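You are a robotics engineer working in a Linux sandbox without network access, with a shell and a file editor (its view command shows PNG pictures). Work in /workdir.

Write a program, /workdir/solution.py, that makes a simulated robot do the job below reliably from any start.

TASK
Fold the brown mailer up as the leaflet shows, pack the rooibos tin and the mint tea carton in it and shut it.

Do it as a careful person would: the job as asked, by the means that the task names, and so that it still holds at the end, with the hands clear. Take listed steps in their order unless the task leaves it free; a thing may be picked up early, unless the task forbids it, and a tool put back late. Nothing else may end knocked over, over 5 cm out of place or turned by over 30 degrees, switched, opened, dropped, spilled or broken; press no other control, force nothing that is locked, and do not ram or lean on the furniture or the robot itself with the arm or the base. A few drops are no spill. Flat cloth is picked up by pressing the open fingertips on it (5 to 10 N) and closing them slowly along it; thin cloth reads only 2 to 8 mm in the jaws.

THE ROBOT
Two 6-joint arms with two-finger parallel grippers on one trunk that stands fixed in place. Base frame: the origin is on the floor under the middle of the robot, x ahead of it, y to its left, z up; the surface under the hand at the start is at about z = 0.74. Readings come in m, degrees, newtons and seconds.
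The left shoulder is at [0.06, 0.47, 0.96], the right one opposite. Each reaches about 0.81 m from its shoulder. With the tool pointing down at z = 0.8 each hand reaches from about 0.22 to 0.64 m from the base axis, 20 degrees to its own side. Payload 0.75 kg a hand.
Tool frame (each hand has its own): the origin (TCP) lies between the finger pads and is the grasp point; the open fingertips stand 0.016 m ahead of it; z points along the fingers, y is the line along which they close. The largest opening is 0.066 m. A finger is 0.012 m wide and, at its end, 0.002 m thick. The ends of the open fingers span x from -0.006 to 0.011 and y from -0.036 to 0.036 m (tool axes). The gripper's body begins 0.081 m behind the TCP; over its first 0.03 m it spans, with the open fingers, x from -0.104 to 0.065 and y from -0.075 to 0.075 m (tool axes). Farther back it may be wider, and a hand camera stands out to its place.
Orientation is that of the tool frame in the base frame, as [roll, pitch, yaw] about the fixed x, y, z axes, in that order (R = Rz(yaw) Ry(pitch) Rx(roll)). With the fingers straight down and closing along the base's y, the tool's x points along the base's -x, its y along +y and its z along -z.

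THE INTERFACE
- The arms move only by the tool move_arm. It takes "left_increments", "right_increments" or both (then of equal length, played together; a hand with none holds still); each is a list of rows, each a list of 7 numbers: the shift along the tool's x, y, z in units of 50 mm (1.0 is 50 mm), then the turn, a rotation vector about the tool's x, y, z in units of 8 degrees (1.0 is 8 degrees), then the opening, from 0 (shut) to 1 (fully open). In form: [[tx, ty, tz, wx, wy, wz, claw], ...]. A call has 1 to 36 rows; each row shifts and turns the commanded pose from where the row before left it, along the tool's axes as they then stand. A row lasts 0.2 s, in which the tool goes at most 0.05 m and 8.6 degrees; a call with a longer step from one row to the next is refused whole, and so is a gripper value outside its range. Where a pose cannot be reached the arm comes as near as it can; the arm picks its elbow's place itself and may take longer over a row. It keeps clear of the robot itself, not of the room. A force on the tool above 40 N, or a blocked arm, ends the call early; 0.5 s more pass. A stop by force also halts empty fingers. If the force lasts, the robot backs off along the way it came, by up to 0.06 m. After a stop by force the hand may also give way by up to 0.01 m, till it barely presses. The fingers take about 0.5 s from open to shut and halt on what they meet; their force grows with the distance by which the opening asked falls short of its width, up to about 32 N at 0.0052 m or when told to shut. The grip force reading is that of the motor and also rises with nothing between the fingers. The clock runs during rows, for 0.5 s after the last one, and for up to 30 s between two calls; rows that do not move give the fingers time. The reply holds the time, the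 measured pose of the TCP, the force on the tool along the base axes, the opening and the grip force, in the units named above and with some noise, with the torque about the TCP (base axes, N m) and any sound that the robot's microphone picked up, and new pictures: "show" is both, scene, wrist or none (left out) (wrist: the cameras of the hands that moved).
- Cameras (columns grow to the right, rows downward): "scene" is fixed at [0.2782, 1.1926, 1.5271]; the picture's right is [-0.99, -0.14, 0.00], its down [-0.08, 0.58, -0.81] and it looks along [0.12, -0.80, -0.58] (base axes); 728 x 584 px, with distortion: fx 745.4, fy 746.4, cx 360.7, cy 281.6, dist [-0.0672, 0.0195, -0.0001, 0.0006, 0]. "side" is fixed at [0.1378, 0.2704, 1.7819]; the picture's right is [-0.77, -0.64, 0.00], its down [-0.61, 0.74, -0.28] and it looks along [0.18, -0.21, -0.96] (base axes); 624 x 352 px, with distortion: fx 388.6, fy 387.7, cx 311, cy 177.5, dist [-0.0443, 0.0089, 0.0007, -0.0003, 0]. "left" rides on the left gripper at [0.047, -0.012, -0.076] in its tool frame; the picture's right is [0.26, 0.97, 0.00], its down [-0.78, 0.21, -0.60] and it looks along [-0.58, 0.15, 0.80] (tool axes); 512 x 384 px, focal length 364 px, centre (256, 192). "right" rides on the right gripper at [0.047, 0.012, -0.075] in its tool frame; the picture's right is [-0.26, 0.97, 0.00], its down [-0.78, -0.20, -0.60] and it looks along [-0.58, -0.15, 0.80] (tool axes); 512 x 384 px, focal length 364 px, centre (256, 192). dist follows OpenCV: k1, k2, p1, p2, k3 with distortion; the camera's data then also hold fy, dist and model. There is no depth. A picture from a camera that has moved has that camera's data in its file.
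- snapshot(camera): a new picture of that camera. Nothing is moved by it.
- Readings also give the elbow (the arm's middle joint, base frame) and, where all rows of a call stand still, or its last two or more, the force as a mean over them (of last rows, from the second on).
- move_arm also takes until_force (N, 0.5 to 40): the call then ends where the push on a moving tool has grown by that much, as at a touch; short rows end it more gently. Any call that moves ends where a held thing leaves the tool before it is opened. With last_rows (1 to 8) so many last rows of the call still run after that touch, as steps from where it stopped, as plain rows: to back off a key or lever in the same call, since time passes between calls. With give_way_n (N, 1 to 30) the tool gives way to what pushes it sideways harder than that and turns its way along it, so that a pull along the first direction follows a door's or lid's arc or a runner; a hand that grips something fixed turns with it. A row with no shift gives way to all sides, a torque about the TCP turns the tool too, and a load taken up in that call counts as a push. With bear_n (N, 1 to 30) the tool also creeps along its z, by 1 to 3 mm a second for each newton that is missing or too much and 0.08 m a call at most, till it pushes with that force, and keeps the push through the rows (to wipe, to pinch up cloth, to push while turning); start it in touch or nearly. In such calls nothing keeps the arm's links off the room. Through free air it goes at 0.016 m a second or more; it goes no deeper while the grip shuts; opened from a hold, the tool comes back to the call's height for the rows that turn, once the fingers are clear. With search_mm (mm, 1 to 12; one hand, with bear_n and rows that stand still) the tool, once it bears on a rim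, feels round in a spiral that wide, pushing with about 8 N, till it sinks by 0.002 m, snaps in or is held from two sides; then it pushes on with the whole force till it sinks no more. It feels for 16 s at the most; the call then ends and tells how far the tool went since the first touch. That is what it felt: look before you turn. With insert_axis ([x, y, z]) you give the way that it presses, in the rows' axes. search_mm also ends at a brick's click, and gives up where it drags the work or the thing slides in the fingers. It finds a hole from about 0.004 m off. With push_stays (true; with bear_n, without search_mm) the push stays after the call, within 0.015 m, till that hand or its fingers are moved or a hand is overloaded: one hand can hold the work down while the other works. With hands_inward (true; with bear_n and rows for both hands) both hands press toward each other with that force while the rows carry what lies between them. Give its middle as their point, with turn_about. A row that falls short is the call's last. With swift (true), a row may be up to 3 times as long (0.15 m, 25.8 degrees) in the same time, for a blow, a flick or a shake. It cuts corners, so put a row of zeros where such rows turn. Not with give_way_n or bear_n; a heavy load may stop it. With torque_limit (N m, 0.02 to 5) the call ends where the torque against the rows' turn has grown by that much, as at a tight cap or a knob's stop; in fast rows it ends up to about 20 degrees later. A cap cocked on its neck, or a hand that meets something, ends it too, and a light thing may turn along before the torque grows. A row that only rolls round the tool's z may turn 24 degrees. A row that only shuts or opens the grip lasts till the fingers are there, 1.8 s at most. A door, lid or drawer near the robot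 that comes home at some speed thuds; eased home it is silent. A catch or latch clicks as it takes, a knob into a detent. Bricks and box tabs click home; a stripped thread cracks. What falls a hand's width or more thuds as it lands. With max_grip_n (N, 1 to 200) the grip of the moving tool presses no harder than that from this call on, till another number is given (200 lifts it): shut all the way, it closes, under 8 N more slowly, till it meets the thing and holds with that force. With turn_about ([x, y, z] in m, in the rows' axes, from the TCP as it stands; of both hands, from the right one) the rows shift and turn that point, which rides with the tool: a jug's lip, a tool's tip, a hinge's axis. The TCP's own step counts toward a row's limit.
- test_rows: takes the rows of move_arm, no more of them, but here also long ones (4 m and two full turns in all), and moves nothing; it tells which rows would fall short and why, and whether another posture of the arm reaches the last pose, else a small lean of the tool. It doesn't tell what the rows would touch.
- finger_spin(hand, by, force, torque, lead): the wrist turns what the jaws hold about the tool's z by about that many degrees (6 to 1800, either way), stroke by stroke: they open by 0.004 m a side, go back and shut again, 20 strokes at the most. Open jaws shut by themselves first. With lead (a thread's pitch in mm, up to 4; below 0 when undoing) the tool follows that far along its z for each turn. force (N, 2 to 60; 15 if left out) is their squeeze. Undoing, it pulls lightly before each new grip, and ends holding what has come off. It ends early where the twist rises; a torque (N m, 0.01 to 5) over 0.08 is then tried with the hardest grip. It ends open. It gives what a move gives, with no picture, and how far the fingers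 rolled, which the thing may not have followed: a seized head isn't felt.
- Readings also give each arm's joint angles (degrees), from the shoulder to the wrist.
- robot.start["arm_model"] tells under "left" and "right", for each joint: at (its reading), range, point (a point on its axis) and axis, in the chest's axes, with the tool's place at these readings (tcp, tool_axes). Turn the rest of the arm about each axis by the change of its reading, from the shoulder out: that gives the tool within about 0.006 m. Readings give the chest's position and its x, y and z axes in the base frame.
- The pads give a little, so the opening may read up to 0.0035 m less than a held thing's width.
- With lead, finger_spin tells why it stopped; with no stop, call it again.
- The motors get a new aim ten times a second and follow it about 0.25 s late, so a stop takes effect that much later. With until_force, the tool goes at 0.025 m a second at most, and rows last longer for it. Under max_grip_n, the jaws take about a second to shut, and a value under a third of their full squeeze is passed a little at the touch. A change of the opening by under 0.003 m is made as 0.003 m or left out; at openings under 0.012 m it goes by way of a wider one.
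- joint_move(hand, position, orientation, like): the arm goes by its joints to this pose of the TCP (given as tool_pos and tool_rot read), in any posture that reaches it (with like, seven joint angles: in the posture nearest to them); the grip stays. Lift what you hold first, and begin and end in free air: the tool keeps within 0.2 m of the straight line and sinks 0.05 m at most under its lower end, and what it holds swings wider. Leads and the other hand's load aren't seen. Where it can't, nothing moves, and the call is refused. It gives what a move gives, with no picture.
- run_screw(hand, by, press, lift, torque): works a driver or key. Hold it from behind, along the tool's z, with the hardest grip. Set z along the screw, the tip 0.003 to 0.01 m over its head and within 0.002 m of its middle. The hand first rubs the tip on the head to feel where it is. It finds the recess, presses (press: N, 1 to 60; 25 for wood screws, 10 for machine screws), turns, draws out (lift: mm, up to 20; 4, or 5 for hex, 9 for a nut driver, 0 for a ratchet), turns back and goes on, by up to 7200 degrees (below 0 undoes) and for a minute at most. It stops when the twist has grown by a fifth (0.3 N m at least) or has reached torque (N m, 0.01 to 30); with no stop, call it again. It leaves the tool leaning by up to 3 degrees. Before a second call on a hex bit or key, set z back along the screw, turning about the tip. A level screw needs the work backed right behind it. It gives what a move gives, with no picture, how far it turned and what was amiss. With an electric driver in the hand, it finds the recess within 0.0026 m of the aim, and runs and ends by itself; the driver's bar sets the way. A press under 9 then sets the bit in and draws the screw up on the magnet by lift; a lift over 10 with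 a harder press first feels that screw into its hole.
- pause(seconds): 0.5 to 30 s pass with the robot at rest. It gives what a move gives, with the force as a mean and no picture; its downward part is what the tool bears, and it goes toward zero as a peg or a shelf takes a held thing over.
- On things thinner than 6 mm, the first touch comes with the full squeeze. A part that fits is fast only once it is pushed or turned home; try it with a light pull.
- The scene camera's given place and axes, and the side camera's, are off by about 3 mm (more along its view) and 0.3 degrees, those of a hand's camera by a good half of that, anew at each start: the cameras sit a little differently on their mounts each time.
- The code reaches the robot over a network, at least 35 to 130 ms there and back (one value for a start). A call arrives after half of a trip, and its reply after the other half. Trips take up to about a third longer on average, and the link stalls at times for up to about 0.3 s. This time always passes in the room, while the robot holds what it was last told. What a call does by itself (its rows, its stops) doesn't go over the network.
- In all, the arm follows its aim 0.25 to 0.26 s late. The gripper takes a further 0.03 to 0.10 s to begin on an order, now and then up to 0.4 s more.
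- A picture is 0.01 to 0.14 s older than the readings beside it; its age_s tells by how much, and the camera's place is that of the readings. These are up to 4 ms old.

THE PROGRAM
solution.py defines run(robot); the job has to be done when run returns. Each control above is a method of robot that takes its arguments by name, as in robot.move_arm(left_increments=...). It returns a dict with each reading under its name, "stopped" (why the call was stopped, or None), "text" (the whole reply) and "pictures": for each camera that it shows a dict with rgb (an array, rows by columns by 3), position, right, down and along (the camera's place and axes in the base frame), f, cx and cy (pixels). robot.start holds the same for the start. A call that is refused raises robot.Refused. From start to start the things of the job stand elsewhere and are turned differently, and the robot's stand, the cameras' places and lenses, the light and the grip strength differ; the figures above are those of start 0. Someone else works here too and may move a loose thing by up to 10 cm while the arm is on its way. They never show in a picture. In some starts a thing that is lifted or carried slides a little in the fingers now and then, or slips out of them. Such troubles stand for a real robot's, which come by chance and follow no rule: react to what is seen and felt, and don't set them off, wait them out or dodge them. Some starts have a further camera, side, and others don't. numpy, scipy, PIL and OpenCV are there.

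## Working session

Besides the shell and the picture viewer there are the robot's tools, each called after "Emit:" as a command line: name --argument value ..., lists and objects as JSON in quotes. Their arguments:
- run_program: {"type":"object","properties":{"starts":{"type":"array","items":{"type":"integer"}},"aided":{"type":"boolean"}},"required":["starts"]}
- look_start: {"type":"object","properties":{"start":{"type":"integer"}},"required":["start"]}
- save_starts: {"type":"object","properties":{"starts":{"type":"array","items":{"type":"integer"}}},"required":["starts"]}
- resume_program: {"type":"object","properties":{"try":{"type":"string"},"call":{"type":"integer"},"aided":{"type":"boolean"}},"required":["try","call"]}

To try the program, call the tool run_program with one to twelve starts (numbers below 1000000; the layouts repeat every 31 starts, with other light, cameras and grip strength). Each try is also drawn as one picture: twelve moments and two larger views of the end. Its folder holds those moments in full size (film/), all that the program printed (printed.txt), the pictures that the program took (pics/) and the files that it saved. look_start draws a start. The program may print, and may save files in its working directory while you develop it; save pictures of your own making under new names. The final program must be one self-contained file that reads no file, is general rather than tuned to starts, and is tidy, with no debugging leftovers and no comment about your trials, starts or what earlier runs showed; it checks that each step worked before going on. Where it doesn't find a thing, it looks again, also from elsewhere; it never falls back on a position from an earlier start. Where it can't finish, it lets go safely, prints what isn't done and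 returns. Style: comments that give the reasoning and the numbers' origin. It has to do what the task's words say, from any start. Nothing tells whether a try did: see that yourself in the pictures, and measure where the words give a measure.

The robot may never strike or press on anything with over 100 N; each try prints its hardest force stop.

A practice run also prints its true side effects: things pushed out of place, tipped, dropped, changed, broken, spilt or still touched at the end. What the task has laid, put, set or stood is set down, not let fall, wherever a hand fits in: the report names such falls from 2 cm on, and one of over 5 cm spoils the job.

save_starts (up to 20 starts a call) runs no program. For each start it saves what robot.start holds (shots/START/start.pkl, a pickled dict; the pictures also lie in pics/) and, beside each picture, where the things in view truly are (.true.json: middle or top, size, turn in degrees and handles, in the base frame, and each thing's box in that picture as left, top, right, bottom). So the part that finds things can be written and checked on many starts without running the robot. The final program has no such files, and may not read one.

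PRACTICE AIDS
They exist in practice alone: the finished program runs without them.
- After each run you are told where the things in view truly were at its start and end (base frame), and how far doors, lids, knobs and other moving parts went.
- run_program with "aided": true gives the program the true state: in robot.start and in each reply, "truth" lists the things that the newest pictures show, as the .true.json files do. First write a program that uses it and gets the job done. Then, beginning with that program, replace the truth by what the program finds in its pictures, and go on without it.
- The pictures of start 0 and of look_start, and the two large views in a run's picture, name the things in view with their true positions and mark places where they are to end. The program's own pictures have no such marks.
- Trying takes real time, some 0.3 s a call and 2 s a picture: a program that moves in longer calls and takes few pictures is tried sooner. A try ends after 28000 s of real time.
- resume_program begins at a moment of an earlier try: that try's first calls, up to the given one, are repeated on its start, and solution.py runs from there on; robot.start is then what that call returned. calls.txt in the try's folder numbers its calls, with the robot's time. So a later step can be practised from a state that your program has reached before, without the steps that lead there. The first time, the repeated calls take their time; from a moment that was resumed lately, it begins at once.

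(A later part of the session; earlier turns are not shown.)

View /workdir/tmp/v.png

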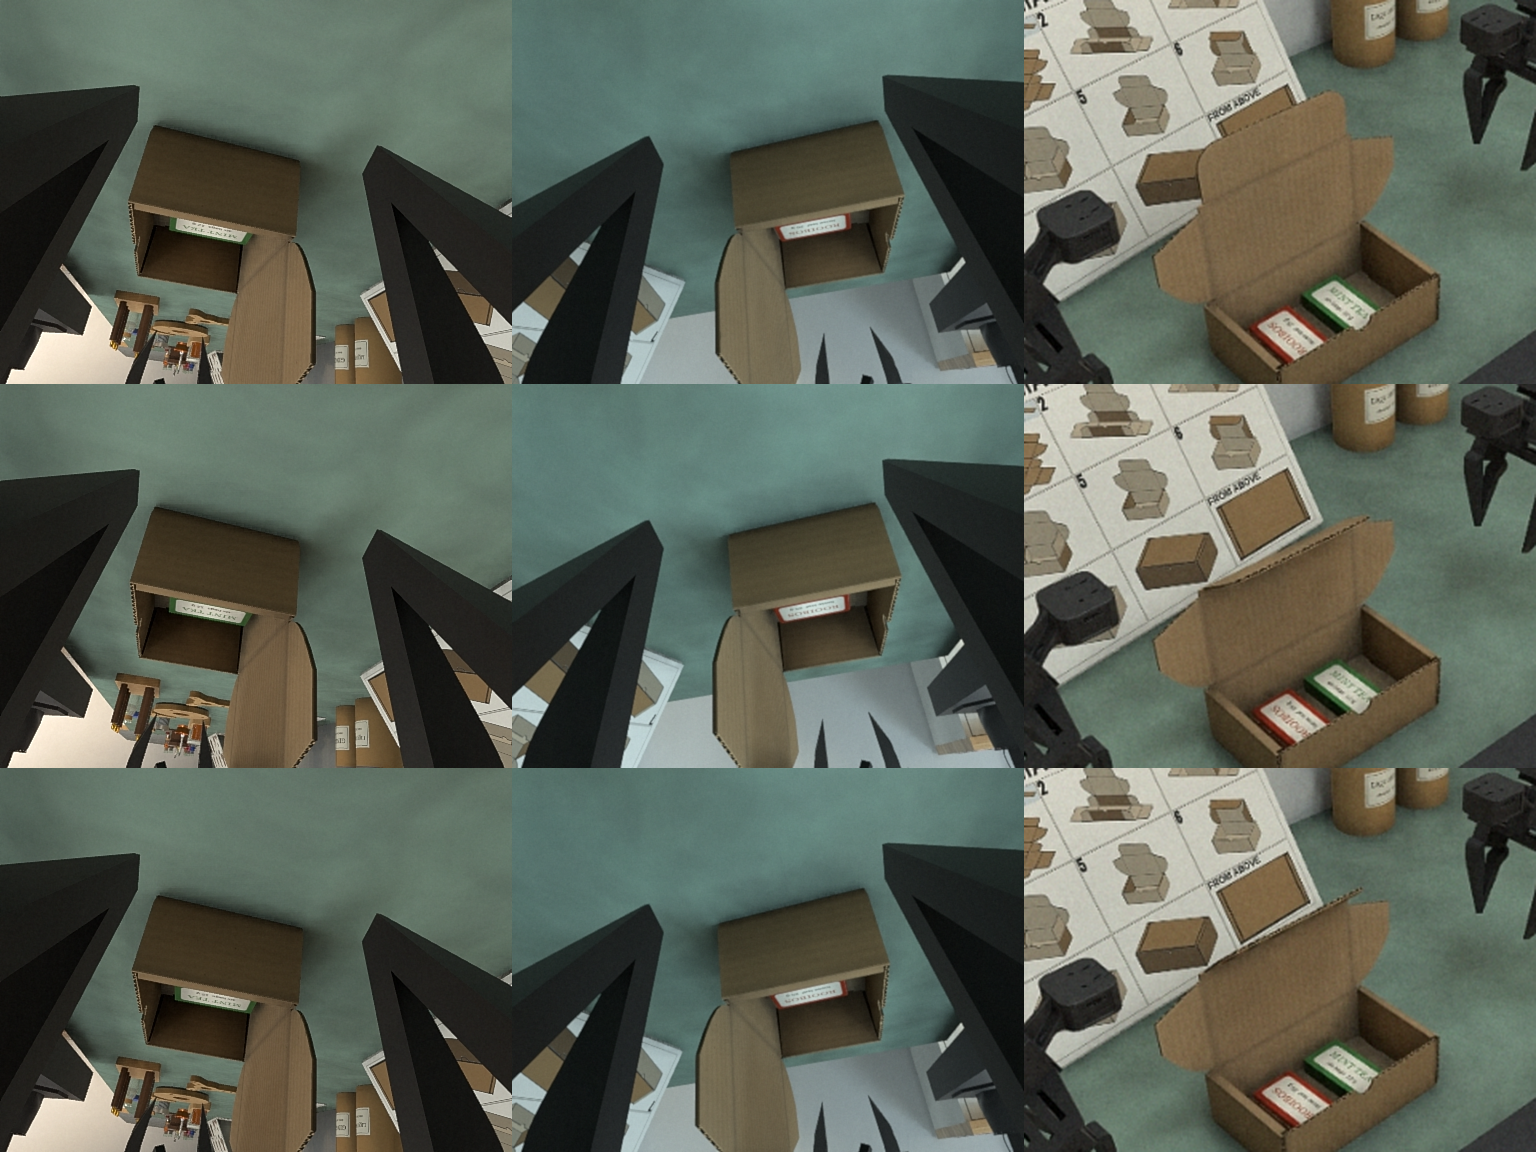

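```bash
cd /workdir && cat src/4_sight.py
```

```text
# ---------------------------------------------------------------------------------------------------
# Sight
# ---------------------------------------------------------------------------------------------------

# Length and width of the two things to pack, and their common height, measured in pictures of them.
GOODS = {'rooibos tin': (0.080, 0.050), 'mint tea carton': (0.086, 0.046)}
GOODS_HEIGHT = 0.018
# The hand cameras' places on the tools, from the robot's description.
MOUNTS = {side: pose([0.0471, -0.0124 * sign(side), -0.0752],
                     frame([-0.5768, 0.1528 * sign(side), 0.8025], x=np.array([0.256 * sign(side), 0.9667, 0])))
          for side in SIDES}
# Three edges of the open +y finger that its camera sees, and three points that bound the finger's root.
FINGER_EDGES = np.array([[(-1.7, 33, 16.4), (7.8, 33, 16.4)], [(-1.7, 33, 16.4), (-18.2, 37.5, -30)],
                         [(7.8, 36.3, 16.4), (17.4, 55.6, -30)]]) / 1e3
FINGER_ROOT = np.array([(23, 38, -55), (-27, 40, -55), (23, 66, -55)]) / 1e3
# Maps of the table have cells of 5 mm and cover all that the arms can reach.
CELL, MAP_CORNER = 0.005, np.array([-0.15, -0.75])
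MAP = np.stack(np.meshgrid(np.arange(220), np.arange(300), indexing='ij'), -1) * CELL + MAP_CORNER


def cells(points):
    return tuple(np.clip(np.round((points[:, :2] - MAP_CORNER) / CELL), 0, np.subtract(MAP.shape[:2], 1)).astype(int).T)


def lens(picture, points):
    """Pixels (as array indices) of points given in the camera's own frame."""
    z = np.maximum(points[..., 2], 1e-3)
    x, y = points[..., 0] / z, points[..., 1] / z
    if 'dist' in picture:
        k1, k2, p1, p2, k3 = picture['dist']
        r = np.minimum(x * x + y * y, 2)
        gain = 1 + k1 * r + k2 * r ** 2 + k3 * r ** 3
        x, y = (x * gain + 2 * p1 * x * y + p2 * (r + 2 * x * x), y * gain + p1 * (r + 2 * y * y) + 2 * p2 * x * y)
    return np.stack([x * picture['f'] + picture['cx'], y * picture.get('fy', picture['f']) + picture['cy']], -1) - 0.5


def sample(image, pixels):
    return map_coordinates(image, [pixels[..., 1], pixels[..., 0]], order=1, cval=np.nan)


def paint(image, corners):
    cv2.fillPoly(image, [np.int32(corners * 8)], 1, cv2.LINE_8, 3)


def paint_blank(image, T, scale=1.0):
    """Draw the flat blank on a map of the table."""
    for outline in OUTLINES.values():
        paint(image, (apply(T, outline * scale)[:, :2] - MAP_CORNER)[:, ::-1] / CELL)


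def goods_corners(name):
    length, width = GOODS[name]
    return (np.array(list(np.ndindex(2, 2, 2))) - [0.5, 0.5, 0]) * [length, width, GOODS_HEIGHT]


def patches(mask):
    """The convex hulls of a mask's patches, the largest last."""
    mask = cv2.morphologyEx(np.uint8(mask), cv2.MORPH_CLOSE, np.ones((5, 5), np.uint8))
    outlines = sorted(cv2.findContours(mask, cv2.RETR_EXTERNAL, cv2.CHAIN_APPROX_SIMPLE)[0], key=cv2.contourArea)
    return [np.float32(cv2.convexHull(outline)) for outline in outlines if cv2.contourArea(outline) > 15]


def normals_of(tangents):
    return np.c_[tangents[:, 1], -tangents[:, 0]] / (np.linalg.norm(tangents, axis=1)[:, None] + 1e-12)


class View:
    """A picture, the readings it was taken at, and what each of its pixels shows.

    Colours are log(red / green) and log(blue / green) less those of the green table, which takes out
    both shade and the camera's cast. The card then lies near (0.3, -0.17), the tin near (0.8, -0.05),
    the carton near (-0.35, -0.37) and their pale labels near (0.16, 0.05).
    """

    def __init__(self, name, picture, tints, q=None, width=None):
        self.name, self.picture, self.q, self.width = name, picture, q, width
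        logs = np.log(cv2.GaussianBlur(picture['rgb'].astype(np.float32), (0, 0), 0.7) + 4)
        self.light, self.red = logs[..., 1], logs[..., 0] - logs[..., 1]
        colour = cv2.GaussianBlur(np.dstack([self.red, logs[..., 2] - logs[..., 1]]), (0, 0), 1.0)
        r, b = colour.transpose(2, 0, 1)
        greenish = (abs(r + 0.17) < 0.15) & (abs(r + b + 0.29) < 0.11) & (self.light > np.log(70))
        if name not in tints and greenish.mean() > 0.03:
            tints[name] = np.median(colour[greenish], 0)
        r, b = (colour - tints.get(name, (-0.14, -0.12))).transpose(2, 0, 1)
        self.card = (r > 0.19) & (r < 0.6) & (b < -0.08) & (b > -0.6) & (self.light > np.log(30))
        self.table = (abs(r) < 0.085) & (abs(b) < 0.07) & (self.light > np.log(40))
        self.goods = {'rooibos tin': (r > 0.4) & (b > -0.22 * r), 'mint tea carton': (r < -0.12) & (b < -0.13)}
        self.pale = (abs(r - 0.17) < 0.09) & (abs(b - 0.06) < 0.1) & (self.light > np.log(110))
        self.fingers = self.find_fingers()
        self.votes = np.float32(self.card * 1.0 - self.table) * ~self.fingers
        self.small = cv2.resize(self.votes, None, fx=1 / 4, fy=1 / 4, interpolation=cv2.INTER_AREA)

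    def find_fingers(self):
        """Where a hand camera's own fingers are, with a margin of 8 pixels."""
        mask = np.zeros(self.light.shape, np.uint8)
        if self.name in SIDES:
            finger = np.vstack([FINGER_EDGES.reshape(-1, 3), FINGER_ROOT]) - (OPEN - self.width) / 2 * Y
            for k in (1, -1):
                hull = cv2.convexHull(np.int32(lens(self.picture, apply(inv(MOUNTS[self.name]), finger * [1, k, 1]))))
                cv2.fillPoly(mask, [hull], 1)
                cv2.polylines(mask, [hull], True, 1, 16)
        return mask > 0

    def find_edges(self, pixels, normals, reach):
        """How far along each normal an evenly lit face of card ends, and whether it does within reach."""
        d = np.arange(-reach - 4, reach + 2.1, 0.5)
        line = pixels[:, None] + d[None, :, None] * normals[:, None]
        aside = 1.5 * normals_of(normals)[:, None]
        light, red, card = ((sample(image, line - aside) + sample(image, line) + sample(image, line + aside)) / 3
                            for image in (self.light, self.red, np.float32(self.card)))
        i = np.arange(8, len(d) - 4)
        even = np.exp(-((light[:, i - 8] - light[:, i - 4]) / 0.12) ** 2)
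        contrast = abs(light[:, i - 2] - light[:, i + 2]) + 2 * np.maximum(red[:, i - 2] - red[:, i + 2], 0)
        strength = np.nan_to_num(contrast * card[:, i - 6] * even)
        slope = np.nan_to_num(np.hypot(light[:, i - 1] - light[:, i + 1], red[:, i - 1] - red[:, i + 1]))
        peak = np.zeros(slope.shape, bool)
        peak[:, 1:-1] = (slope[:, 1:-1] >= slope[:, :-2]) & (slope[:, 1:-1] > slope[:, 2:])
        row = np.arange(len(pixels))
        best = (np.minimum(strength, 0.4) * peak * np.exp(-0.5 * (d[i] / reach) ** 2)).argmax(1)
        found = peak[row, best] & (strength[row, best] > 0.09)
        best = np.clip(best, 1, len(i) - 2)
        a, b, c = (slope[row, best + k] for k in (-1, 0, 1))
        return d[i][best] + 0.25 * np.clip((a - c) / (a - 2 * b + c - 1e-9), -2, 2), found


class World:
    """A Kalman filter over the arms' joint offsets, the cameras' mounts, and the mailer's pose and hinges.

    The hands lie some degrees from where they are read. Nearly all of that is a constant offset of each
    joint, which views of the blank from a few postures fix to within a millimetre at the fingertips.
    """
    OFFSETS = {'left': slice(0, 6), 'right': slice(12, 18)}
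    CAMERAS = {'left': slice(6, 12), 'right': slice(18, 24), 'scene': slice(24, 30), 'side': slice(30, 36)}
    MAILER, ANGLES, SIZE = slice(36, 39), slice(39, 55), 55

    def __init__(self, start):
        self.chain = {side: Chain(start['arm_model'][side], start['chest position']) for side in SIDES}
        # The first doubts are the errors that the robot's description gives.
        arm = [*np.radians([1.5, 1.5, 1.5, 3, 3, 3]), 0.0012, 0.0012, 0.002, 0.003, 0.003, 0.003]
        fixed = [0.003, 0.003, 0.006, 0.006, 0.006, 0.006]
        self.x = np.zeros(self.SIZE)
        self.P = np.diag(np.square(arm * 2 + fixed * 2 + [0.1, 0.1, 0.5] + [1e-4] * len(HINGES)))
        # Maps of where bare table has been seen, and of where either that or the flat blank has.
        self.bare, self.clear = np.zeros((2, *MAP.shape[:2]), bool)

    def mailer(self, x=None):
        x, y, yaw = (self.x if x is None else x)[self.MAILER]
        return on_table(x, y, np.degrees(yaw))

    def panels(self, x=None):
        x = self.x if x is None else x
        mailer = self.mailer(x)
        return {name: mailer @ T for name, T in fold(x[self.ANGLES]).items()}

    def slot(self, hinge):
        return self.ANGLES.start + HINGES.index(hinge)

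    def angle(self, hinge):
        return np.degrees(self.x[self.slot(hinge)])

    def reset(self, i, value, doubt):
        self.P[i, :] = self.P[:, i] = 0
        self.x[i], self.P[i, i] = value, doubt ** 2

    def expect(self, angles, doubt=5):
        for hinge, angle in angles.items():
            self.reset(self.slot(hinge), np.radians(angle), np.radians(doubt))

    def expect_mailer(self, T, doubt):
        """Set the mailer's pose; it turns by about 7 radians for each metre that it is shifted by mishap."""
        values = *T[:2, 3], np.arctan2(T[1, 0], T[0, 0])
        for i, value, scale in zip(range(self.MAILER.start, self.MAILER.stop), values, (1, 1, 7)):
            self.reset(i, value, doubt * scale)

    def camera(self, view, x=None):
        x = self.x if x is None else x
        if view.name in SIDES:
            T = self.chain[view.name].fk(view.q + x[self.OFFSETS[view.name]]) @ MOUNTS[view.name]
        else:
            T = pose(view.picture['position'], frame(view.picture['along'], x=np.array(view.picture['right'])))
        return nudged(T, x[self.CAMERAS[view.name]])

    # Coarse fit: the model's silhouette against the pixels of card and of table, at a quarter of the size.

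    def silhouettes(self, views, x):
        panels = self.panels(x)
        for view in views:
            mask, to_camera = np.zeros(view.small.shape, np.uint8), inv(self.camera(view, x))
            for name, T in panels.items():
                points = apply(to_camera @ T, OUTLINES[name])
                if points[:, 2].max() > 0.02:
                    points[:, 2] = np.maximum(points[:, 2], 0.02)
                    paint(mask, (lens(view.picture, points) + 0.5) / 4 - 0.5)
            yield view, mask

    def over_clear_table(self, view, x):
        f, cx, cy = (view.picture[key] / 4 for key in ('f', 'cx', 'cy'))
        from_map = [(0, CELL, MAP_CORNER[0]), (CELL, 0, MAP_CORNER[1]), (0, 0, TABLE), (0, 0, 1)]
        to_view = [(f, 0, cx - 0.5), (0, f, cy - 0.5), (0, 0, 1)] @ inv(self.camera(view, x))[:3] @ from_map
        inner = cv2.erode(np.uint8(self.clear), np.ones((5, 5), np.uint8))
        return cv2.warpPerspective(inner, to_view, view.small.shape[::-1], flags=cv2.INTER_NEAREST) > 0

    def cover(self, views, x):
        return sum((mask * view.small).sum() for view, mask in self.silhouettes(views, x))

    def mismatch(self, views, x):
        """The share of the model that lies on bare table, plus that of a band round it that shows card.

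        The floor and wooden things are as brown as card, so the band counts only over the clear table.
        """
        counts = np.zeros(4)
        for view, mask in self.silhouettes(views, x):
            core = cv2.erode(mask, np.ones((3, 3), np.uint8)) > 0
            band = cv2.dilate(mask, np.ones((11, 11), np.uint8)) > cv2.dilate(mask, np.ones((3, 3), np.uint8))
            band &= self.over_clear_table(view, x)
            counts += [(view.small[core] < -0.5).sum(), (view.small[core] > 0.5).sum(),
                       (view.small[band] > 0.5).sum(), (view.small[band] < -0.5).sum()]
        if counts[1] < 100:
            return 1.0
        return counts[0] / counts[:2].sum() + counts[2] / max(counts[2:].sum(), 1)

    def search(self, views, x, rounds=8, n=100):
        """Cross-entropy search for the best cover, along those doubts that move the outline visibly."""
        root = np.linalg.cholesky(self.P + 1e-14 * np.eye(self.SIZE))
        J = np.vstack([self.jacobian(view, x, *self.edges(view, x, hide=False)) for view in views]) @ root
        if not len(J):
            return x
        _, pixels, directions = np.linalg.svd(J / np.sqrt(len(J)), full_matrices=False)
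        basis = root @ directions[:max(1, (pixels > 1.5).sum())].T
        score = lambda y: self.cover(views, x + basis @ y) - 8 * y @ y
        rng, mean, spread = np.random.default_rng(0), np.zeros(basis.shape[1]), 1.5 * np.eye(basis.shape[1])
        best = mean
        for _ in range(rounds):
            top = np.array(sorted(rng.multivariate_normal(mean, spread, n), key=score)[-n // 8:])
            move = top.mean(0) - mean
            spread = 0.35 * spread + 0.65 * np.atleast_2d(np.cov(top.T, bias=True)) + 0.3 * np.outer(move, move)
            mean = mean + move
            best = max(best, top[-1], mean, key=score)
        return x + basis @ best

    def scan(self, views, x, hinges):
        """Try each hinge over its whole range; it leaves its expected angle only for a clearly better cover."""
        x = x.copy()
        for hinge in hinges:
            i = self.slot(hinge)

            def score(angle):
                x[i] = angle
                return self.cover(views, x) - 25 * min(abs(angle - self.x[i]) / np.radians(15), 1)
            x[i] = max([self.x[i], *np.radians(np.arange(-40 * ('ear' in hinge), 121, 4))], key=score)
        return x

    # Fine fit: the model's edges against the edges in the pictures.

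    def edges(self, view, x, hide=True):
        """The edge points that the view should show: place, panel, pixel and outward normal in the picture."""
        camera, panels = self.camera(view, x), self.panels(x)
        to_camera, eye = inv(camera), camera[:3, 3]
        owner, hinge = EDGES[:, :2].T.astype(int)
        poses = np.array(list(panels.values()))[owner]
        points, along, out = (np.einsum('nij,nj->ni', poses[:, :3, :3], EDGES[:, i:i + 3]) for i in (2, 5, 8))
        points += poses[:, :3, 3]
        facing = (poses[:, :3, 2] * (eye - points)).sum(1) / np.linalg.norm(eye - points, axis=1)
        points += poses[:, :3, 2] * (np.sign(facing) * THICK / 2)[:, None]
        local = apply(to_camera, points)
        pixels = lens(view.picture, local)
        # A face seen at under 10 degrees is too thin, and a crease shows only from 35 degrees on.
        shown = ((local[:, 2] > 0.03) & (pixels > 4).all(1) & (pixels < np.subtract(view.light.shape[::-1], 5)).all(1)
                 & (abs(facing) > 0.17) & ((hinge < 0) | (abs(x[self.ANGLES][hinge]) > 0.6)))
        shown[shown] &= ~view.fingers[tuple(pixels[shown, ::-1].astype(int).T)]
        if hide:
            shown[shown] &= first_hit(panels, eye, points[shown], owner[shown]) > 1 - 0.0015 / local[shown, 2]
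        points, pixels = points[shown], pixels[shown]
        along, out = (lens(view.picture, apply(to_camera, points + 1e-4 * v[shown])) - pixels for v in (along, out))
        normals = normals_of(along)
        return points, owner[shown], pixels, normals * np.sign((out * normals).sum(1))[:, None]

    def jacobian(self, view, x, points, owner, pixels, normals):
        """By how many pixels each edge point moves along its normal for a change of each unknown."""
        camera, J = self.camera(view, x), np.zeros((len(points), self.SIZE))
        local = apply(inv(camera), points)
        gain = np.stack([((lens(view.picture, local + 1e-6 * e) - pixels) * normals).sum(1) / 1e-6
                         for e in np.eye(3)], 1) @ camera[:3, :3].T
        about = lambda axis, point: (np.cross(axis, points - point) * gain).sum(1)
        J[:, self.CAMERAS[view.name]] = -np.column_stack(
            [gain @ camera[:3, :3], *(about(axis, camera[:3, 3]) for axis in camera[:3, :3].T)])
        if view.name in SIDES:
            _, joints, axes = self.chain[view.name].place(view.q + x[self.OFFSETS[view.name]])
            J[:, self.OFFSETS[view.name]] = -np.column_stack(list(map(about, axes, joints)))
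        J[:, self.MAILER] = np.c_[gain[:, :2], about(Z, self.mailer(x)[:3, 3])]
        panels = self.panels(x)
        for i, hinge in enumerate(HINGES):
            T, (_, point, axis, _) = panels[hinge], PANELS[hinge]
            J[:, self.slot(hinge)] = about(T[:3, :3] @ axis, apply(T, point)) * CARRIES[owner, i]
        return J

    def refine(self, views, start, prior):
        """Iterated robust Kalman update. Returns how many edge points fit, the state and its covariance.

        Each picture gets a pose error of its own (0.4 mm, 0.07 degrees), so that none is trusted too far.
        """
        n, extra = self.SIZE, np.zeros(6 * len(views))
        z, z0 = np.r_[start, extra], np.r_[prior, extra]
        known = np.diag(np.r_[np.zeros(n), np.tile([0.0004] * 3 + [0.0012] * 3, len(views)) ** -2.0])
        known[:n, :n] = np.linalg.inv(self.P)
        for reach in (12, 7, 4, 3):
            rows, errors = [], []
            for i, view in enumerate(views):
                points, owner, pixels, normals = self.edges(view, z[:n])
                J = np.zeros((len(points), len(z)))
                J[:, :n] = self.jacobian(view, z[:n], points, owner, pixels, normals)
                J[:, n + 6 * i:n + 6 * i + 6] = J[:, self.CAMERAS[view.name]]
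                error, found = view.find_edges(pixels + normals * (J[:, n:] @ z[n:])[:, None], normals, reach)
                rows.append(J[found])
                errors.append(error[found])
            J, error, change, scale = np.vstack(rows), np.concatenate(errors), np.zeros(len(z)), reach / 3.5
            for _ in range(10):
                weight = (1 + ((error - J @ change) / scale) ** 2) ** -2 / max(scale, 1.2) ** 2
                information = known + J.T @ (J * weight[:, None])
                change = np.linalg.solve(information, J.T @ (weight * error) - known @ (z - z0))
            z += change
        return (abs(error - J @ change) < 1.3).sum(), z[:n], np.linalg.inv(information)[:n, :n]

    def look(self, views, hinges=(), rounds=8, guesses=()):
        """Fit the state to the views, if it can be made to match them.

        The hinges named may be anywhere. Each guess is another set of angles that they are likely to have.
        """
        starts, fits = [self.scan(views, self.x, hinges)], []
        starts.append(self.scan(views, self.search(views, starts[0], rounds), hinges))
        for guess in guesses:
            starts.append(starts[1].copy())
            starts[-1][[self.slot(hinge) for hinge in guess]] = np.radians(list(guess.values()))
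        for start in starts:
            prior = self.x.copy()
            for hinge in hinges:
                prior[self.slot(hinge)] = start[self.slot(hinge)]
            count, x, P = self.refine(views, start, prior)
            fits.append((count * (1 - 3 * self.mismatch(views, x)), x, P))
        merit, x, P = max(fits, key=lambda fit: fit[0])
        good = bool(merit > 20 and self.mismatch(views, x) < 0.1)
        if good:
            self.x, self.P = x, P
        return good

    def fit_mount(self, view):
        """The fingers' edges are fixed to the tool, so they show how its camera sits on it."""
        lines = FINGER_EDGES - (OPEN - view.width) / 2 * Y
        lines = np.concatenate([lines, lines * [1, -1, 1]])
        along = np.repeat(lines[:, 1] - lines[:, 0], 8, 0)
        points = np.repeat(lines[:, 0], 8, 0) + np.tile(np.linspace(0.15, 0.8, 8), 6)[:, None] * along
        inside = np.repeat([[0.001, 0.041, -0.005], [0.001, -0.041, -0.005]], 24, 0)
        project = lambda mount, p: lens(view.picture, apply(inv(nudged(MOUNTS[view.name], mount)), p))
        i, grey, change = self.CAMERAS[view.name], np.exp(view.light), np.zeros(self.SIZE)
        for reach in (14, 5):
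            mount = (self.x + change)[i]
            pixels = project(mount, points)
            normals = normals_of(project(mount, points + 1e-3 * along) - pixels)
            normals *= np.sign(((pixels - project(mount, inside)) * normals).sum(1))[:, None]
            d = np.arange(-reach, reach, 0.25)
            grey_at = lambda k: sample(grey, pixels[:, None] + (d + k)[None, :, None] * normals[:, None])
            rise = np.nan_to_num(grey_at(0.7) - grey_at(-0.7)) * (grey_at(-3) < 90)  # the fingers are dark
            found = rise.max(1) > 8
            J = np.zeros((found.sum(), self.SIZE))
            J[:, i] = np.stack([((project(mount + 1e-6 * e, points) - pixels) * normals).sum(1) / 1e-6
                                for e in np.eye(6)], 1)[found]
            error, weight = d[rise.argmax(1)][found] + J @ change, np.ones(len(J))
            for _ in range(6):
                P = np.linalg.inv(np.linalg.inv(self.P) + J.T @ (J * weight[:, None]) / 4)
                change = P @ (J.T @ (weight * error)) / 4
                weight = (1 + ((error - J @ change) / 1.5) ** 2) ** -2
        self.x, self.P = self.x + change, P

    # Searches over the whole table.

    def plan(self, view, image):
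        """An image of the view's size, laid out as a map of the table."""
        local = apply(inv(self.camera(view)), np.dstack([MAP, np.full(MAP.shape[:2], TABLE + THICK / 2)]))
        pixels = np.float32(np.where(local[..., 2:] > 0.03, lens(view.picture, local), -9))
        return cv2.remap(np.float32(image), pixels[..., 0], pixels[..., 1], cv2.INTER_LINEAR)

    def map_table(self, views):
        blank = np.zeros(MAP.shape[:2], np.uint8)
        paint_blank(blank, self.mailer())
        for view in views:
            self.bare |= self.plan(view, view.table) > 0.5
        self.clear = cv2.morphologyEx(blank | self.bare, cv2.MORPH_CLOSE, np.ones((5, 5), np.uint8)) > 0

    def find_blank(self, views):
        """Match the flat blank's outline, with a rim of table 30 mm wide, at every place and turn."""
        seen, matches = np.float32(sum(self.plan(view, view.votes) for view in views).clip(-1, 1)), []
        for yaw in range(-90, 91, 3):
            shape = np.zeros((131, 131), np.uint8)
            paint_blank(shape, on_table(*MAP[65, 65], yaw))
            template = np.float32(2.0 * shape - cv2.dilate(shape, np.ones((13, 13), np.uint8)))
            _, match, _, (j, i) = cv2.minMaxLoc(cv2.matchTemplate(seen, template, cv2.TM_CCORR))
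            matches.append((match, *MAP[i + 65, j + 65], yaw))
        self.expect_mailer(on_table(*max(matches)[1:]), 0.012)

    def find_goods(self, view, name, floor=TABLE):
        """The best fit of a thing lying at that height to patches of its colour: (overlap, pose).

        The colour shows as a rim round a pale label, and glare may wash parts of it out. So all sets of the
        largest patches are tried, each with the label that it partly encloses. A perfect overlap is 1.
        """
        camera, (height, width) = self.camera(view), view.light.shape
        border = np.float32([(0, 0), (width - 1, 0), (width - 1, height - 1), (0, height - 1)])
        rims, labels = patches(view.goods[name])[-4:], patches(view.pale)
        lying = lambda v: pose([v[0] / 1e3, v[1] / 1e3, floor], turn(Z, v[2]))
        best, to_camera, corners = (0.0, None), inv(camera), goods_corners(name)
        for group in (group for n in range(1, 5) for group in combinations(rims, n)):
            hull = cv2.convexHull(np.vstack(group))
            enclosed = [part for part in labels if cv2.intersectConvexConvex(part, hull)[0] > cv2.contourArea(part) / 4]
            hull = cv2.convexHull(np.vstack([hull, *enclosed]))

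            def misfit(v):
                outline = cv2.convexHull(np.float32(lens(view.picture, apply(to_camera @ lying(v), corners))))
                both = cv2.intersectConvexConvex(outline, hull)[0]
                return -both / (cv2.intersectConvexConvex(outline, border)[0] + cv2.contourArea(hull) - both)
            centre = (hull[:, 0].mean(0) - [view.picture['cx'], view.picture['cy']]) / view.picture['f']
            ray = camera[:3, :3] @ [*centre, 1]
            place = camera[:3, 3] + ray * (floor + GOODS_HEIGHT / 2 - camera[2, 3]) / ray[2]
            if cv2.contourArea(hull) < 40 or ray[2] > -0.1 or not (0.1 < place[0] < 0.75 and abs(place[1]) < 0.7):
                continue
            for guess in sorted(([*place[:2] * 1e3, yaw] for yaw in range(0, 180, 15)), key=misfit)[:2]:
                simplex = np.vstack([guess, guess + np.diag([10, 10, 12])])
                fit = minimize(misfit, guess, method='Nelder-Mead', options={'initial_simplex': simplex, 'xatol': 0.2})
                best = max(best, (-fit.fun, lying(fit.x)), key=lambda b: b[0])
        return best
```

```bash
cd /workdir && cat dev/hook.py tools/lk.py tools/build.py; cat tools/t.sh tools/s.sh
```

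```text
# ===== development hook =====
import sys, pickle, inspect, traceback, time, base64, zlib
DEV=dict(n=0,log=[],last={},what='')
_TRUE={'front wall':'front','back wall':'back','lid':'lid','lid flap':'tuck','tuck flap':'tuck'}
for _s in SIDES: _TRUE.update({f'{_s} front ear':_s+' front ear',f'{_s} back ear':_s+' back ear',f'{_s} lid wing':_s+' wing',f'{_s} outer wall':_s+' outer',f'{_s} wall top':_s+' top',f'{_s} inner wall':_s+' inner'})
def _short(h): return h.replace('left ','L').replace('right ','R').replace('ront ','').replace('ack ','')
def _tag(): return [f.function for f in inspect.stack(0)[2:9] if f.function not in ('run','_run','attempt','<lambda>','<module>','<genexpr>','<listcomp>','call','_call','_one','snap','_attempt','_look') and not f.function.startswith('_')][:2]
def _truth(r):
    T={t['name']:t for t in r.get('truth',[])}; m=T.get('brown mailer')
    return (None if m is None else (m['centre'][0]*1e3,m['centre'][1]*1e3,m['yaw']+90,m['tilt'])),{_TRUE[k[13:]]:t['now'] for k,t in T.items() if k[13:] in _TRUE and 'now' in t},T
def _changes(r):
    m,A,T=_truth(r); out=''; L=DEV['last']
    for n in GOODS:
        if n in T:
            p=(T[n]['centre'][0]*1e3,T[n]['centre'][1]*1e3,T[n]['centre'][2]*1e3-749,T[n]['yaw'])
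            if n not in L or max(abs(np.subtract(p,L[n])))>3: out+=f' {n[:4]}(%.0f %.0f %.0f %.0f)'%p; L[n]=p
    if m and ('m' not in L or max(abs(np.subtract(m,L['m'])))>1.6): out+=' box(%.0f %.0f %.0f)'%m[:3]+(f' TILT{m[3]:.0f}' if m[3]>1 else ''); L['m']=m
    for h,a in A.items():
        if abs(a-L.get(h,0))>2: out+=f' {_short(h)}={a:.0f}'; L[h]=a
    return out
_call0=Bot.call
def _one(s,control,tag,kw):
    r=_call0(s,control,**kw); DEV['n']+=1
    if control!='snapshot':
        for h in s.hands: h.read(r)
    lean=dict(r); lean['pictures']={k:{a:b for a,b in p.items() if a!='rgb'} for k,p in r.get('pictures',{}).items()}
    DEV['log'].append(dict(n=DEV['n'],tag=tag,r=lean,control=control,x=s.world.x.copy(),kw={k:v for k,v in kw.items() if 'incr' not in k})); return r
def _call(s,control,**kw):
    tag='<'.join(_tag()); rows={k:v for k,v in kw.items() if 'incr' in k}; spy=[k for f,k in SPY.items() if f in tag]
    n=len(next(iter(rows.values()))) if rows else 1; k=spy[0] if spy and rows else 36; heard=''
    for i in range(0,n,k):
        r=_one(s,control,tag,{**kw,**{a:v[i:i+k] for a,v in rows.items()},**({'show':'both'} if spy and rows else {})}); heard+=r.get('heard','')+' '; line=''
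        for h in s.hands:
            if h.side+'_increments' in rows:
                e=h.now[:3,3]-h.from_base(h.true_pose(h.q))[:3,3]; line+=f' {h.side[0]} '+' '.join('%.0f'%v for v in h.now[:3,3]*1e3)+(' e '+' '.join('%.0f'%v for v in e*1e3) if .003<abs(e).max() and n<36 and i+k>=n else '')+f' w{h.width*1e3:.1f}'
            F=r.get(h.side+'_contact_force',[0])
            if np.linalg.norm(F)>(22 if spy else 29): line+=f' {h.side[0].upper()}F(%.0f %.0f %.0f)'%tuple(F)
        odd={a:v for a,v in r.items() if not a.startswith(('left_','right_','chest')) and a not in ('clock','text','pictures','truth','stopped','taken','stops so far') and 'allow a turn' not in a}
        c=_changes(r)
        if line or c or odd: print(f"#{DEV['n']} {tag}{line}"+(' |'+c if c else '')+(f' ODD {odd}'[:230] if odd else ''))
        if r.get('stopped'):
            if i: r['stopped']=re.sub(r'row (\d+)',lambda m:f'row {int(m.group(1))+i}',r['stopped'])
            break
    r['heard']=heard; return r
Bot.call=_call
_wlook=World.look
def _look(s,views,hinges=(),rounds=8,guesses=()):
    before=(s.x.copy(),s.P.copy()); t=time.process_time(); ok=_wlook(s,views,hinges,rounds,guesses); m,A={},{}
    for l in DEV['log'][-len(views):]: a,b,_=_truth(l['r']); m=a or m; A.update(b)
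    p=s.x[s.MAILER]*[1e3,1e3,57.3]
    if ok and 'survey' in _tag() and s.mismatch(views,s.x)<.03 and len(DEV['log'])<21: pass
    else: print(f"  look {'ok' if ok else 'FAILED'} {'+'.join(v.name[:2] for v in views)} mis {s.mismatch(views,s.x):.2f} {time.process_time()-t:.0f}s box(%.0f %.0f %.0f)"%tuple(p)+(' err(%.0f %.0f %.0f)'%tuple(p-m[:3]) if m else ''),*[f'{_short(h)}={s.angle(h):.0f}'+(f'/{A[h]:.0f}' if h in A else '') for h in HINGES if h in hinges or abs(s.angle(h)-A.get(h,s.angle(h)))>5])
    if DEV['log']: DEV['log'][-1].setdefault('looks',[]).append(dict(clear=np.packbits(s.clear),before=before,after=s.x.copy(),hinges=list(hinges),rounds=rounds,guesses=guesses,ok=ok,views=[(v.name,v.q,v.width,v.n) for v in views],tints=dict(DEV['bot'].tints)))
    return ok
World.look=_look
_view0=Bot.view
def _view(s,name,picture): v=_view0(s,name,picture); v.n=DEV['n']; return v
Bot.view=_view
_HAND=('commanded','q','force','way','opening')
def _state(b): return dict(n=DEV['n'],what=DEV['what'],x=b.world.x.copy(),P=b.world.P.copy(),maps=(b.world.bare,b.world.clear),bot={k:v for k,v in b.__dict__.items() if k not in ('robot','world','hands','left','right','views','things')},hands=[{k:getattr(h,k) for k in _HAND} for h in b.hands],things=[{k:(v.side if k=='hand' and v else v) for k,v in t.__dict__.items() if k!='bot'} for t in b.things])
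_attempt0=attempt
def attempt(bot,step,expected):
    print(f"== {DEV['what']} from #{DEV['n']} t={max([l['r'].get('clock',0) for l in DEV['log'][-6:]]+[0]):.0f}")
    if DEV['log']: DEV['log'][-1]['state']=zlib.compress(pickle.dumps(_state(bot)))
    _attempt0(bot,step,expected); sys.stdout.flush()
_stages0=stages
def stages(bot):
    DEV['bot']=bot; skip=None
    if STATE:
        S=pickle.loads(zlib.decompress(base64.b64decode(STATE))); DEV['n']=S['n']; skip=S['what']; bot.world.x,bot.world.P=S['x'],S['P']; bot.__dict__.update(S['bot']); bot.world.bare,bot.world.clear=S.get('maps') or (S['bot']['bare'],S['bot']['clear'])
        for h,d in zip(bot.hands,S['hands']): h.__dict__.update(d)
        for t,d in zip(bot.things,S['things']): t.__dict__.update(d); t.hand=d['hand'] and bot.hands[SIDES.index(d['hand'])]
    for stage in _stages0(bot):
        if skip and stage[0]!=skip: continue
        skip=None; DEV['what']=stage[0]
        if UNTIL and UNTIL in stage[0]:
            if DEV['log']: DEV['log'][-1]['state']=zlib.compress(pickle.dumps(_state(bot)))
            print(f"== stop before {stage[0]} at #{DEV['n']}"); return
        yield stage
_run0=run
def run(robot):
    old=sys.stdout; sys.stdout=open('out.txt','w'); t=time.time()
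    if STATE: robot.start.setdefault('arm_model',ARM); robot.start.setdefault('pictures',{})
    try: _run0(robot)
    except Exception as e: print('EXC',repr(e)[:200],[f'{f.name}:{f.lineno}' for f in traceback.extract_tb(e.__traceback__)][1:8])
    finally:
        print('real',time.strftime('%H:%M:%S',time.gmtime(t)),round(time.time()-t)); pickle.dump(DEV['log'],open('log.pkl','wb')); sys.stdout.close(); sys.stdout=old
# lk.py RUN CALL [k] : overlay of the look's result
exec(open('/workdir/tools/env2.py').read())
W,V,lk=getlook(sys.argv[1],int(sys.argv[2]),int(sys.argv[3]) if len(sys.argv)>3 else 0)
print(lk['n'],lk['hinges'],{h:(round(W.angle(h)),round(np.degrees(lk['after'][W.slot(h)])),lk['true'].get(h)) for h in HINGES if abs(np.degrees(lk['after'][W.slot(h)])-lk['true'].get(h,999))>4 and (h in lk['true'] or h in lk['hinges'])})
sheet([overlay(W,v,1.25,lk['after']) for v in V],2)
# build.py [final] [resume=RUN:CALL] [spy=func:rows,...] [until=text] [extra=file]
import sys,glob,pickle,base64
A=dict((a.split('=',1)+[''])[:2] for a in sys.argv[1:])
src=''.join(open(f).read() for f in sorted(glob.glob('/workdir/src/[1-8]_*.py')))
if 'final' not in A:
    st=arm=None
    if 'resume' in A:
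        run,n=A['resume'].split(':'); R=sorted(glob.glob(f'/workdir/runs/{run}*'))[0]
        st=base64.b64encode([l for l in pickle.load(open(R+'/log.pkl','rb')) if l['n']==int(n)][0]['state']).decode()
        arm=pickle.load(open(f"/workdir/shots/{int(R.split('start')[1].split('_')[0])%31}/start.pkl",'rb'))['arm_model']
    spy={k:int(v) for k,v in (x.split(':') for x in A.get('spy','').split(',') if x)}
    if 'tries' in A: src=src.replace('            for _ in range(5):\n                if not done():','            for _ in range(%s):\n                if not done():'%A['tries'])
    if 'extra' in A: src+='\n'+open(A['extra']).read()
    src+=open('/workdir/dev/hook.py').read()+f"STATE={st!r}\nARM={arm!r}\nSPY={spy!r}\nUNTIL={A.get('until')!r}\n"
compile(src,'solution.py','exec'); open('/workdir/solution.py','w').write(src)
# t.sh RUNPREFIX : troubles only, with their stage
for R in /workdir/runs/$1*; do echo "## $(basename $R)"; awk '/^==/{s=$0; if(s ~ /from/){split(s,a," from"); if(a[1]==p) print "   again: " s; p=a[1]}} /^trouble|done|EXC|ODD|FAILED/{print "   [" substr(s,4,40) "] " $0}' $R/out.txt | cut -c1-${2:-190}; done
# s.sh RUNPREFIX [grep-pattern] : short summaries
for R in /workdir/runs/$1*; do echo "## $(basename $R)"; grep -E "${2:-^==|trouble|done|EXC|ODD|FAILED|real}" $R/out.txt | cut -c1-${3:-170}; done
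```

```bash
cd /workdir && for R in runs/095* runs/096* runs/098*; do [ -f $R/out.txt ] && { echo -n "$(basename $R): "; awk '/^== fold the tuck/{f=1;next} /^==/{f=0} f&&/look/{print}' $R/out.txt | cut -c1-140; }; done; cat tools/env2.py; sed -n 1,200p src/3_card.py | head -130
```

```text
095_start105: 095_start110: 095_start122: 095_start128: 095_start132: 095_start133: 096_start136:   look ok le+ri+sc mis 0.00 1s box(379 -2 -1) err(0 -1 0) tuck=67
096_start137:   look ok le+ri+sc mis 0.00 1s box(371 -4 -1) err(3 -2 -0) tuck=65
096_start138:   look ok le+ri+sc mis 0.00 1s box(371 -0 0) err(0 -4 -1) tuck=63
096_start139:   look ok le+ri+sc mis 0.00 1s box(376 -1 -0) err(-1 1 1) tuck=58 Ltop=79/89 Linner=101/90 Rtop=78/87 Rinner=101/92
096_start140:   look ok le+ri+sc mis 0.00 2s box(376 -1 -1) err(-0 -1 0) tuck=55 Ltop=78/85 Linner=101/95
096_start141:   look ok le+ri+sc mis 0.00 1s box(371 -0 -0) err(-3 -1 -0) tuck=62
096_start142:   look ok le+ri+sc mis 0.00 2s box(373 -0 -1) err(-0 -0 0) tuck=63 Ltop=78/93 Linner=101/87 Rtop=78/90 Rinner=101/89
096_start143:   look ok le+ri+sc mis 0.00 1s box(373 -3 -0) err(-4 -0 1) tuck=65 Ltop=78/89 Linner=101/90
096_start144:   look ok le+ri+sc mis 0.00 1s box(372 4 -1) err(-3 1 0) tuck=61
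096_start145:   look ok le+ri+sc mis 0.00 1s box(371 2 -1) err(-1 1 -0) tuck=66
096_start146:   look ok le+ri+sc mis 0.00 1s box(373 4 -1) err(5 -2 -0) tuck=63 Ltop=79/88 Linner=101/92 Rtop=78/87 Rinner=101/92
096_start147:   look ok le+ri+sc mis 0.00 1s box(374 -7 -2) err(2 6 0) tuck=62
098_start31006:   look ok le+ri+sc mis 0.00 2s box(375 -5 -0) err(-8 0 1) tuck=65
098_start31007:   look ok le+ri+sc mis 0.00 2s box(373 2 -1) err(-4 -1 -0) tuck=63
098_start31010:   look ok le+ri+sc mis 0.00 2s box(375 2 -1) err(2 1 0) tuck=61
098_start31013:   look ok le+ri+sc mis 0.00 2s box(373 1 -1) err(3 -2 -1) tuck=60
098_start31017:   look ok le+ri+sc mis 0.00 2s box(374 -1 -0) err(-2 0 -0) tuck=66 Ltop=78/85 Linner=101/94
098_start31018:   look ok le+ri+sc mis 0.00 2s box(370 3 -1) err(0 -1 0) tuck=61
098_start31023:   look ok le+ri+sc mis 0.00 2s box(376 -2 -0) err(1 7 1) tuck=64
098_start31026:   look ok le+ri+sc mis 0.00 2s box(377 2 -1) err(1 2 0) tuck=63 Ltop=78/84 Linner=101/96 Rtop=78/85 Rinner=100/94
098_start31027:   look ok le+ri+sc mis 0.00 2s box(374 6 -1) err(2 3 0) tuck=63
098_start31028:   look ok le+ri+sc mis 0.01 1s box(374 -3 -0) err(-3 -1 -0) tuck=66 Ltop=78/88 Linner=101/91
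098_start31029:   look ok le+ri+sc mis 0.00 2s box(375 1 -2) err(-2 -5 -0) tuck=64
098_start31030:   look ok le+ri+sc mis 0.00 2s box(369 -1 -0) err(-1 1 -0) tuck=62
import sys,glob,pickle,time; sys.path.insert(0,'/workdir/tools')
for f in sorted(glob.glob('/workdir/src/[1-8]_*.py')): exec(compile(open(f).read(),f,'exec'))
from geo import truth,start
np.set_printoptions(precision=3,suppress=True,linewidth=200)
def load(run): return pickle.load(open(rundir(run)+'/log.pkl','rb'))
def mkviews(W,r,tints,names=None):
    return [View(n,p,tints,*((W.chain[n].ik(read_pose(r,n),np.radians(r[n+'_joint angles'])[Chain.JOINTS]),r[n+'_gripper_width']) if n in SIDES else ())) for n,p in r['pictures'].items() if names is None or n in names]
TRUE={'front wall':'front','back wall':'back','lid':'lid','lid flap':'tuck','tuck flap':'tuck'}
for _s in SIDES: TRUE.update({f'{_s} front ear':_s+' front ear',f'{_s} back ear':_s+' back ear',f'{_s} lid wing':_s+' wing',f'{_s} outer wall':_s+' outer',f'{_s} wall top':_s+' top',f'{_s} inner wall':_s+' inner'})
def true_angles(r): return {TRUE[t['name'][13:]]:t['now'] for t in r.get('truth',[]) if 'now' in t and t['name'][13:] in TRUE}
def true_pose(r):
    m={t['name']:t for t in r.get('truth',[])}.get('brown mailer')
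    return None if m is None else np.array([*m['centre'][:2],np.radians(m['yaw']+90)])
def overlay(W,v,zoom=1.,x=None,gamma=.8):
    im=cv2.resize((255*(v.picture['rgb'][...,::-1]/255.)**gamma).astype(np.uint8),None,fx=zoom,fy=zoom,interpolation=cv2.INTER_CUBIC)
    P,k,u,n=W.edges(v,W.x if x is None else x); e,ok=v.find_edges(u,n,3)
    for p,g in zip(u,ok&(abs(e)<1.3)): cv2.circle(im,tuple(np.int32(((p+.5)*zoom-.5)*8)),8,(0,255,0) if g else (0,0,255),-1,cv2.LINE_AA,3)
    return im
def sheet(ims,cols=3,path='/workdir/tmp/v.png'):
    h,w=ims[0].shape[:2]; ims=[cv2.resize(i,(w,h),interpolation=cv2.INTER_AREA) for i in ims]; ims+=[ims[0]*0]*(-len(ims)%cols); cv2.imwrite(path,np.vstack([np.hstack(ims[i:i+cols]) for i in range(0,len(ims),cols)]))
def rundir(run): return sorted(glob.glob(f'/workdir/runs/{run}*'))[0]
def startno(run): return int(rundir(run).split('start')[1].split('_')[0])
def picfile(run,L,n,name):
    F=sorted(glob.glob(rundir(run)+f'/pics/*_{name}.png'),key=lambda f:int(f.split('/')[-1].split('_')[0])); N=[l['n'] for l in L if name in l['r']['pictures']]
    return F[N.index(n)-len(N)] if n else F[0]
def pic(run,L,n,name):
    p=dict([l for l in L if l['n']==n][0]['r']['pictures'][name]); p['rgb']=cv2.imread(picfile(run,L,n,name))[...,::-1].copy(); return p
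def getlook(run,n,k=0,L=None):
    """world (state before), views, look record"""
    L=L or load(run); l=[l for l in L if l['n']>=n and 'looks' in l][0]; lk=l['looks'][k]
    W=World(start(startno(run)%31)); W.x,W.P=lk['before'][0].copy(),lk['before'][1].copy()
    if 'clear' in lk: W.clear=np.unpackbits(lk['clear'])[:W.clear.size].reshape(W.clear.shape)>0
    V=[View(name,pic(run,L,m,name),dict(lk['tints']),q,w) for name,q,w,m in lk['views']]
    A={}
    for e in L:
        if l['n']-len(V)<e['n']<=l['n']: A.update(true_angles(e['r']))
    lk['true']=A; lk['n']=l['n']; return W,V,lk

# ---------------------------------------------------------------------------------------------------
# The mailer. Its frame has the origin under the middle of its floor, X toward the lid and Y to the left.
# ---------------------------------------------------------------------------------------------------

THICK = 0.0028
# Distances of the creases and free edges from the origin in the flat blank, measured in pictures of it.
WALL, LID, TUCK = 0.0565, 0.1195, 0.2292                          # along X
EAR, WING, WING_EDGE = 0.095, 0.087, 0.1413                       # along Y
OUTER, TOP, INNER, INNER_EDGE = 0.0983, 0.1614, 0.1681, 0.2286    # along Y


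def make_panels():
    """For each panel: its parent, a point on its crease, the crease's axis, and its outline (mm)."""
    def arc(x, y, radius, first, last):
        return [(x + radius * c, y + radius * s) for c, s in map(cs, np.linspace(first, last, 5))]

    def whole(half):
        return half + [(x, -y) for x, y in half[::-1]]

    panels = {'base': (None, None, None, whole([(-56.5, 98.3), (56.5, 98.3)])),
              'front': ('base', -WALL * X, Y, whole(arc(-119, 0, 10, 0, 90) + [(-119, 95), (-56.5, 95)])),
              'back': ('base', WALL * X, -Y, whole([(56.5, 95), (119.5, 95)])),
              'lid': ('back', LID * X, -Y, whole([(119.5, 88), (229.2, 88)])),
              'tuck': ('lid', TUCK * X, -Y, whole([(229.2, 83.3)] + arc(268, 65.3, 18, 90, 0)))}
    ear = [(59, 95), (59, 142.7), (63, 146.6), (101, 146.6), (115.6, 120.5), (117.5, 95)]
    wing = [(121.7, 88), (126, 101), (137.5, 115.7), (152.5, 130), (168.7, 141.3), (204.5, 141.3), (223, 88)]
    inner = [(53.1, 168.1), (51, 228.6), (40, 228.6), (38, 231.6), (21, 231.6), (19, 228.6)]
    for side in SIDES:
        for name, parent, crease, outline in (
                ('front ear', 'front', EAR, [(-x, y) for x, y in ear]),
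                ('back ear', 'back', EAR, ear),
                ('wing', 'lid', WING, wing),
                ('outer', 'base', OUTER, [(-57.5, 98.3), (-57.5, 161.4), (57.5, 161.4), (57.5, 98.3)]),
                ('top', side + ' outer', TOP, [(-53.3, 161.4), (-53.1, 168.1), (53.1, 168.1), (53.3, 161.4)]),
                ('inner', side + ' top', INNER, [(-x, y) for x, y in inner] + inner[::-1])):
            k = sign(side)
            panels[f'{side} {name}'] = (parent, k * crease * Y, k * X, [(x, k * y) for x, y in outline])
    return panels


PANELS = make_panels()
HINGES = list(PANELS)[1:]
OUTLINES = {name: np.c_[np.array(p[3]) / 1e3, np.zeros(len(p[3]))] for name, p in PANELS.items()}
# The four slots in the floor that take the inner walls' tabs (mm).
SLOTS = [[(x * 18, y * 89.5), (x * 41, y * 89.5), (x * 41, y * 93.5), (x * 18, y * 93.5)]
         for x in (1, -1) for y in (1, -1)]


def fold(radians):
    """Each panel's pose: it takes points of the flat blank (z = 0 in mid-card) to the mailer's frame."""
    poses = {'base': pose(THICK / 2 * Z)}
    for name, angle in zip(HINGES, radians):
        parent, point, axis, _ = PANELS[name]
        R = rodrigues(axis * angle)
        poses[name] = poses[parent] @ pose(point - R @ point, R)
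    return poses


def panel(name, **angles):
    """The pose of one panel (the left one of a pair) when the named hinges stand at these angles."""
    poses = fold(np.radians([angles.get(hinge.replace('left ', ''), 0) for hinge in HINGES]))
    return poses.get(name, poses.get('left ' + name))


def make_edges():
    """Points 4 mm apart along the cut edges and creases: panel, hinge (-1: none), point, tangent, outward."""
    rows = []
    for k, (name, (parent, _, _, outline)) in enumerate(PANELS.items()):
        for hole, polygon in [(False, outline)] + [(True, slot) for slot in SLOTS if name == 'base']:
            corners = np.array(polygon, float)
            sense = np.sign(cv2.contourArea(np.float32(corners), True)) * (-1 if hole else 1)
            for a, b in zip(corners, np.roll(corners, -1, 0)):
                length = np.linalg.norm(b - a)
                if length < 3.5:
                    continue
                along, n = (b - a) / length, max(1, int(length / 4))
                out = np.array([along[1], -along[0]]) * sense
                for p in a + (np.arange(n)[:, None] + 0.5) / n * (b - a):
                    beyond = [other for other in PANELS if other != name and cv2.pointPolygonTest(
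                        np.float32(PANELS[other][3]), tuple(map(float, p + 0.7 * out)), False) >= 0]
                    if not beyond:
                        hinge = -1
                    elif parent == beyond[0] or PANELS[beyond[0]][0] == name:
                        hinge = HINGES.index(name if parent == beyond[0] else beyond[0])
                    else:
                        continue
                    rows.append((k, hinge, *p / 1e3, 0, *along, 0, *out, 0))
    return np.array(rows)


def lineage(name):
    return [] if name == 'base' else [name] + lineage(PANELS[name][0])


def half_planes(outline):
    p = cv2.convexHull(np.float32(outline[:, :2]))[:, 0].astype(float)
    along = np.roll(p, -1, 0) - p
    normals = np.c_[along[:, 1], -along[:, 0]] / np.linalg.norm(along, axis=1)[:, None]
    return normals, (normals * p).sum(1)


EDGES = make_edges()
CARRIES = np.array([[hinge in lineage(name) for hinge in HINGES] for name in PANELS])
HALF_PLANES = {name: half_planes(outline) for name, outline in OUTLINES.items()}


def beyond_outline(name, points):
    """How far points in a panel's plane lie outside it (negative: inside)."""
    normals, offsets = HALF_PLANES[name]
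    return (points[:, :2] @ normals.T - offsets).max(1)


def spread_over(name):
    """Points 6 mm apart all over a panel."""
    low, high = OUTLINES[name].min(0), OUTLINES[name].max(0)
    grid = np.stack(np.meshgrid(*(np.linspace(a, b, int((b - a) / 0.006) + 1) for a, b in zip(low, high))), -1)
    return grid.reshape(-1, 3)[beyond_outline(name, grid.reshape(-1, 3)) < 1e-4]


CARD_POINTS = {name: spread_over(name) for name in PANELS}


def first_hit(poses, eye, points, own):
    """How far along the ray from the eye to each point (1: at the point) it first meets another panel."""
    first = np.full(len(points), np.inf)
    for k, (name, T) in enumerate(poses.items()):
        start = apply(inv(T), eye)
        ray = apply(inv(T), points) - start
        t = (np.sign(start[2]) * THICK / 2 - start[2]) / np.where(abs(ray[:, 2]) < 1e-9, 1e-9, ray[:, 2])
```

```bash
cd /workdir && python3 tools/build.py
```

```text
(no output)
```

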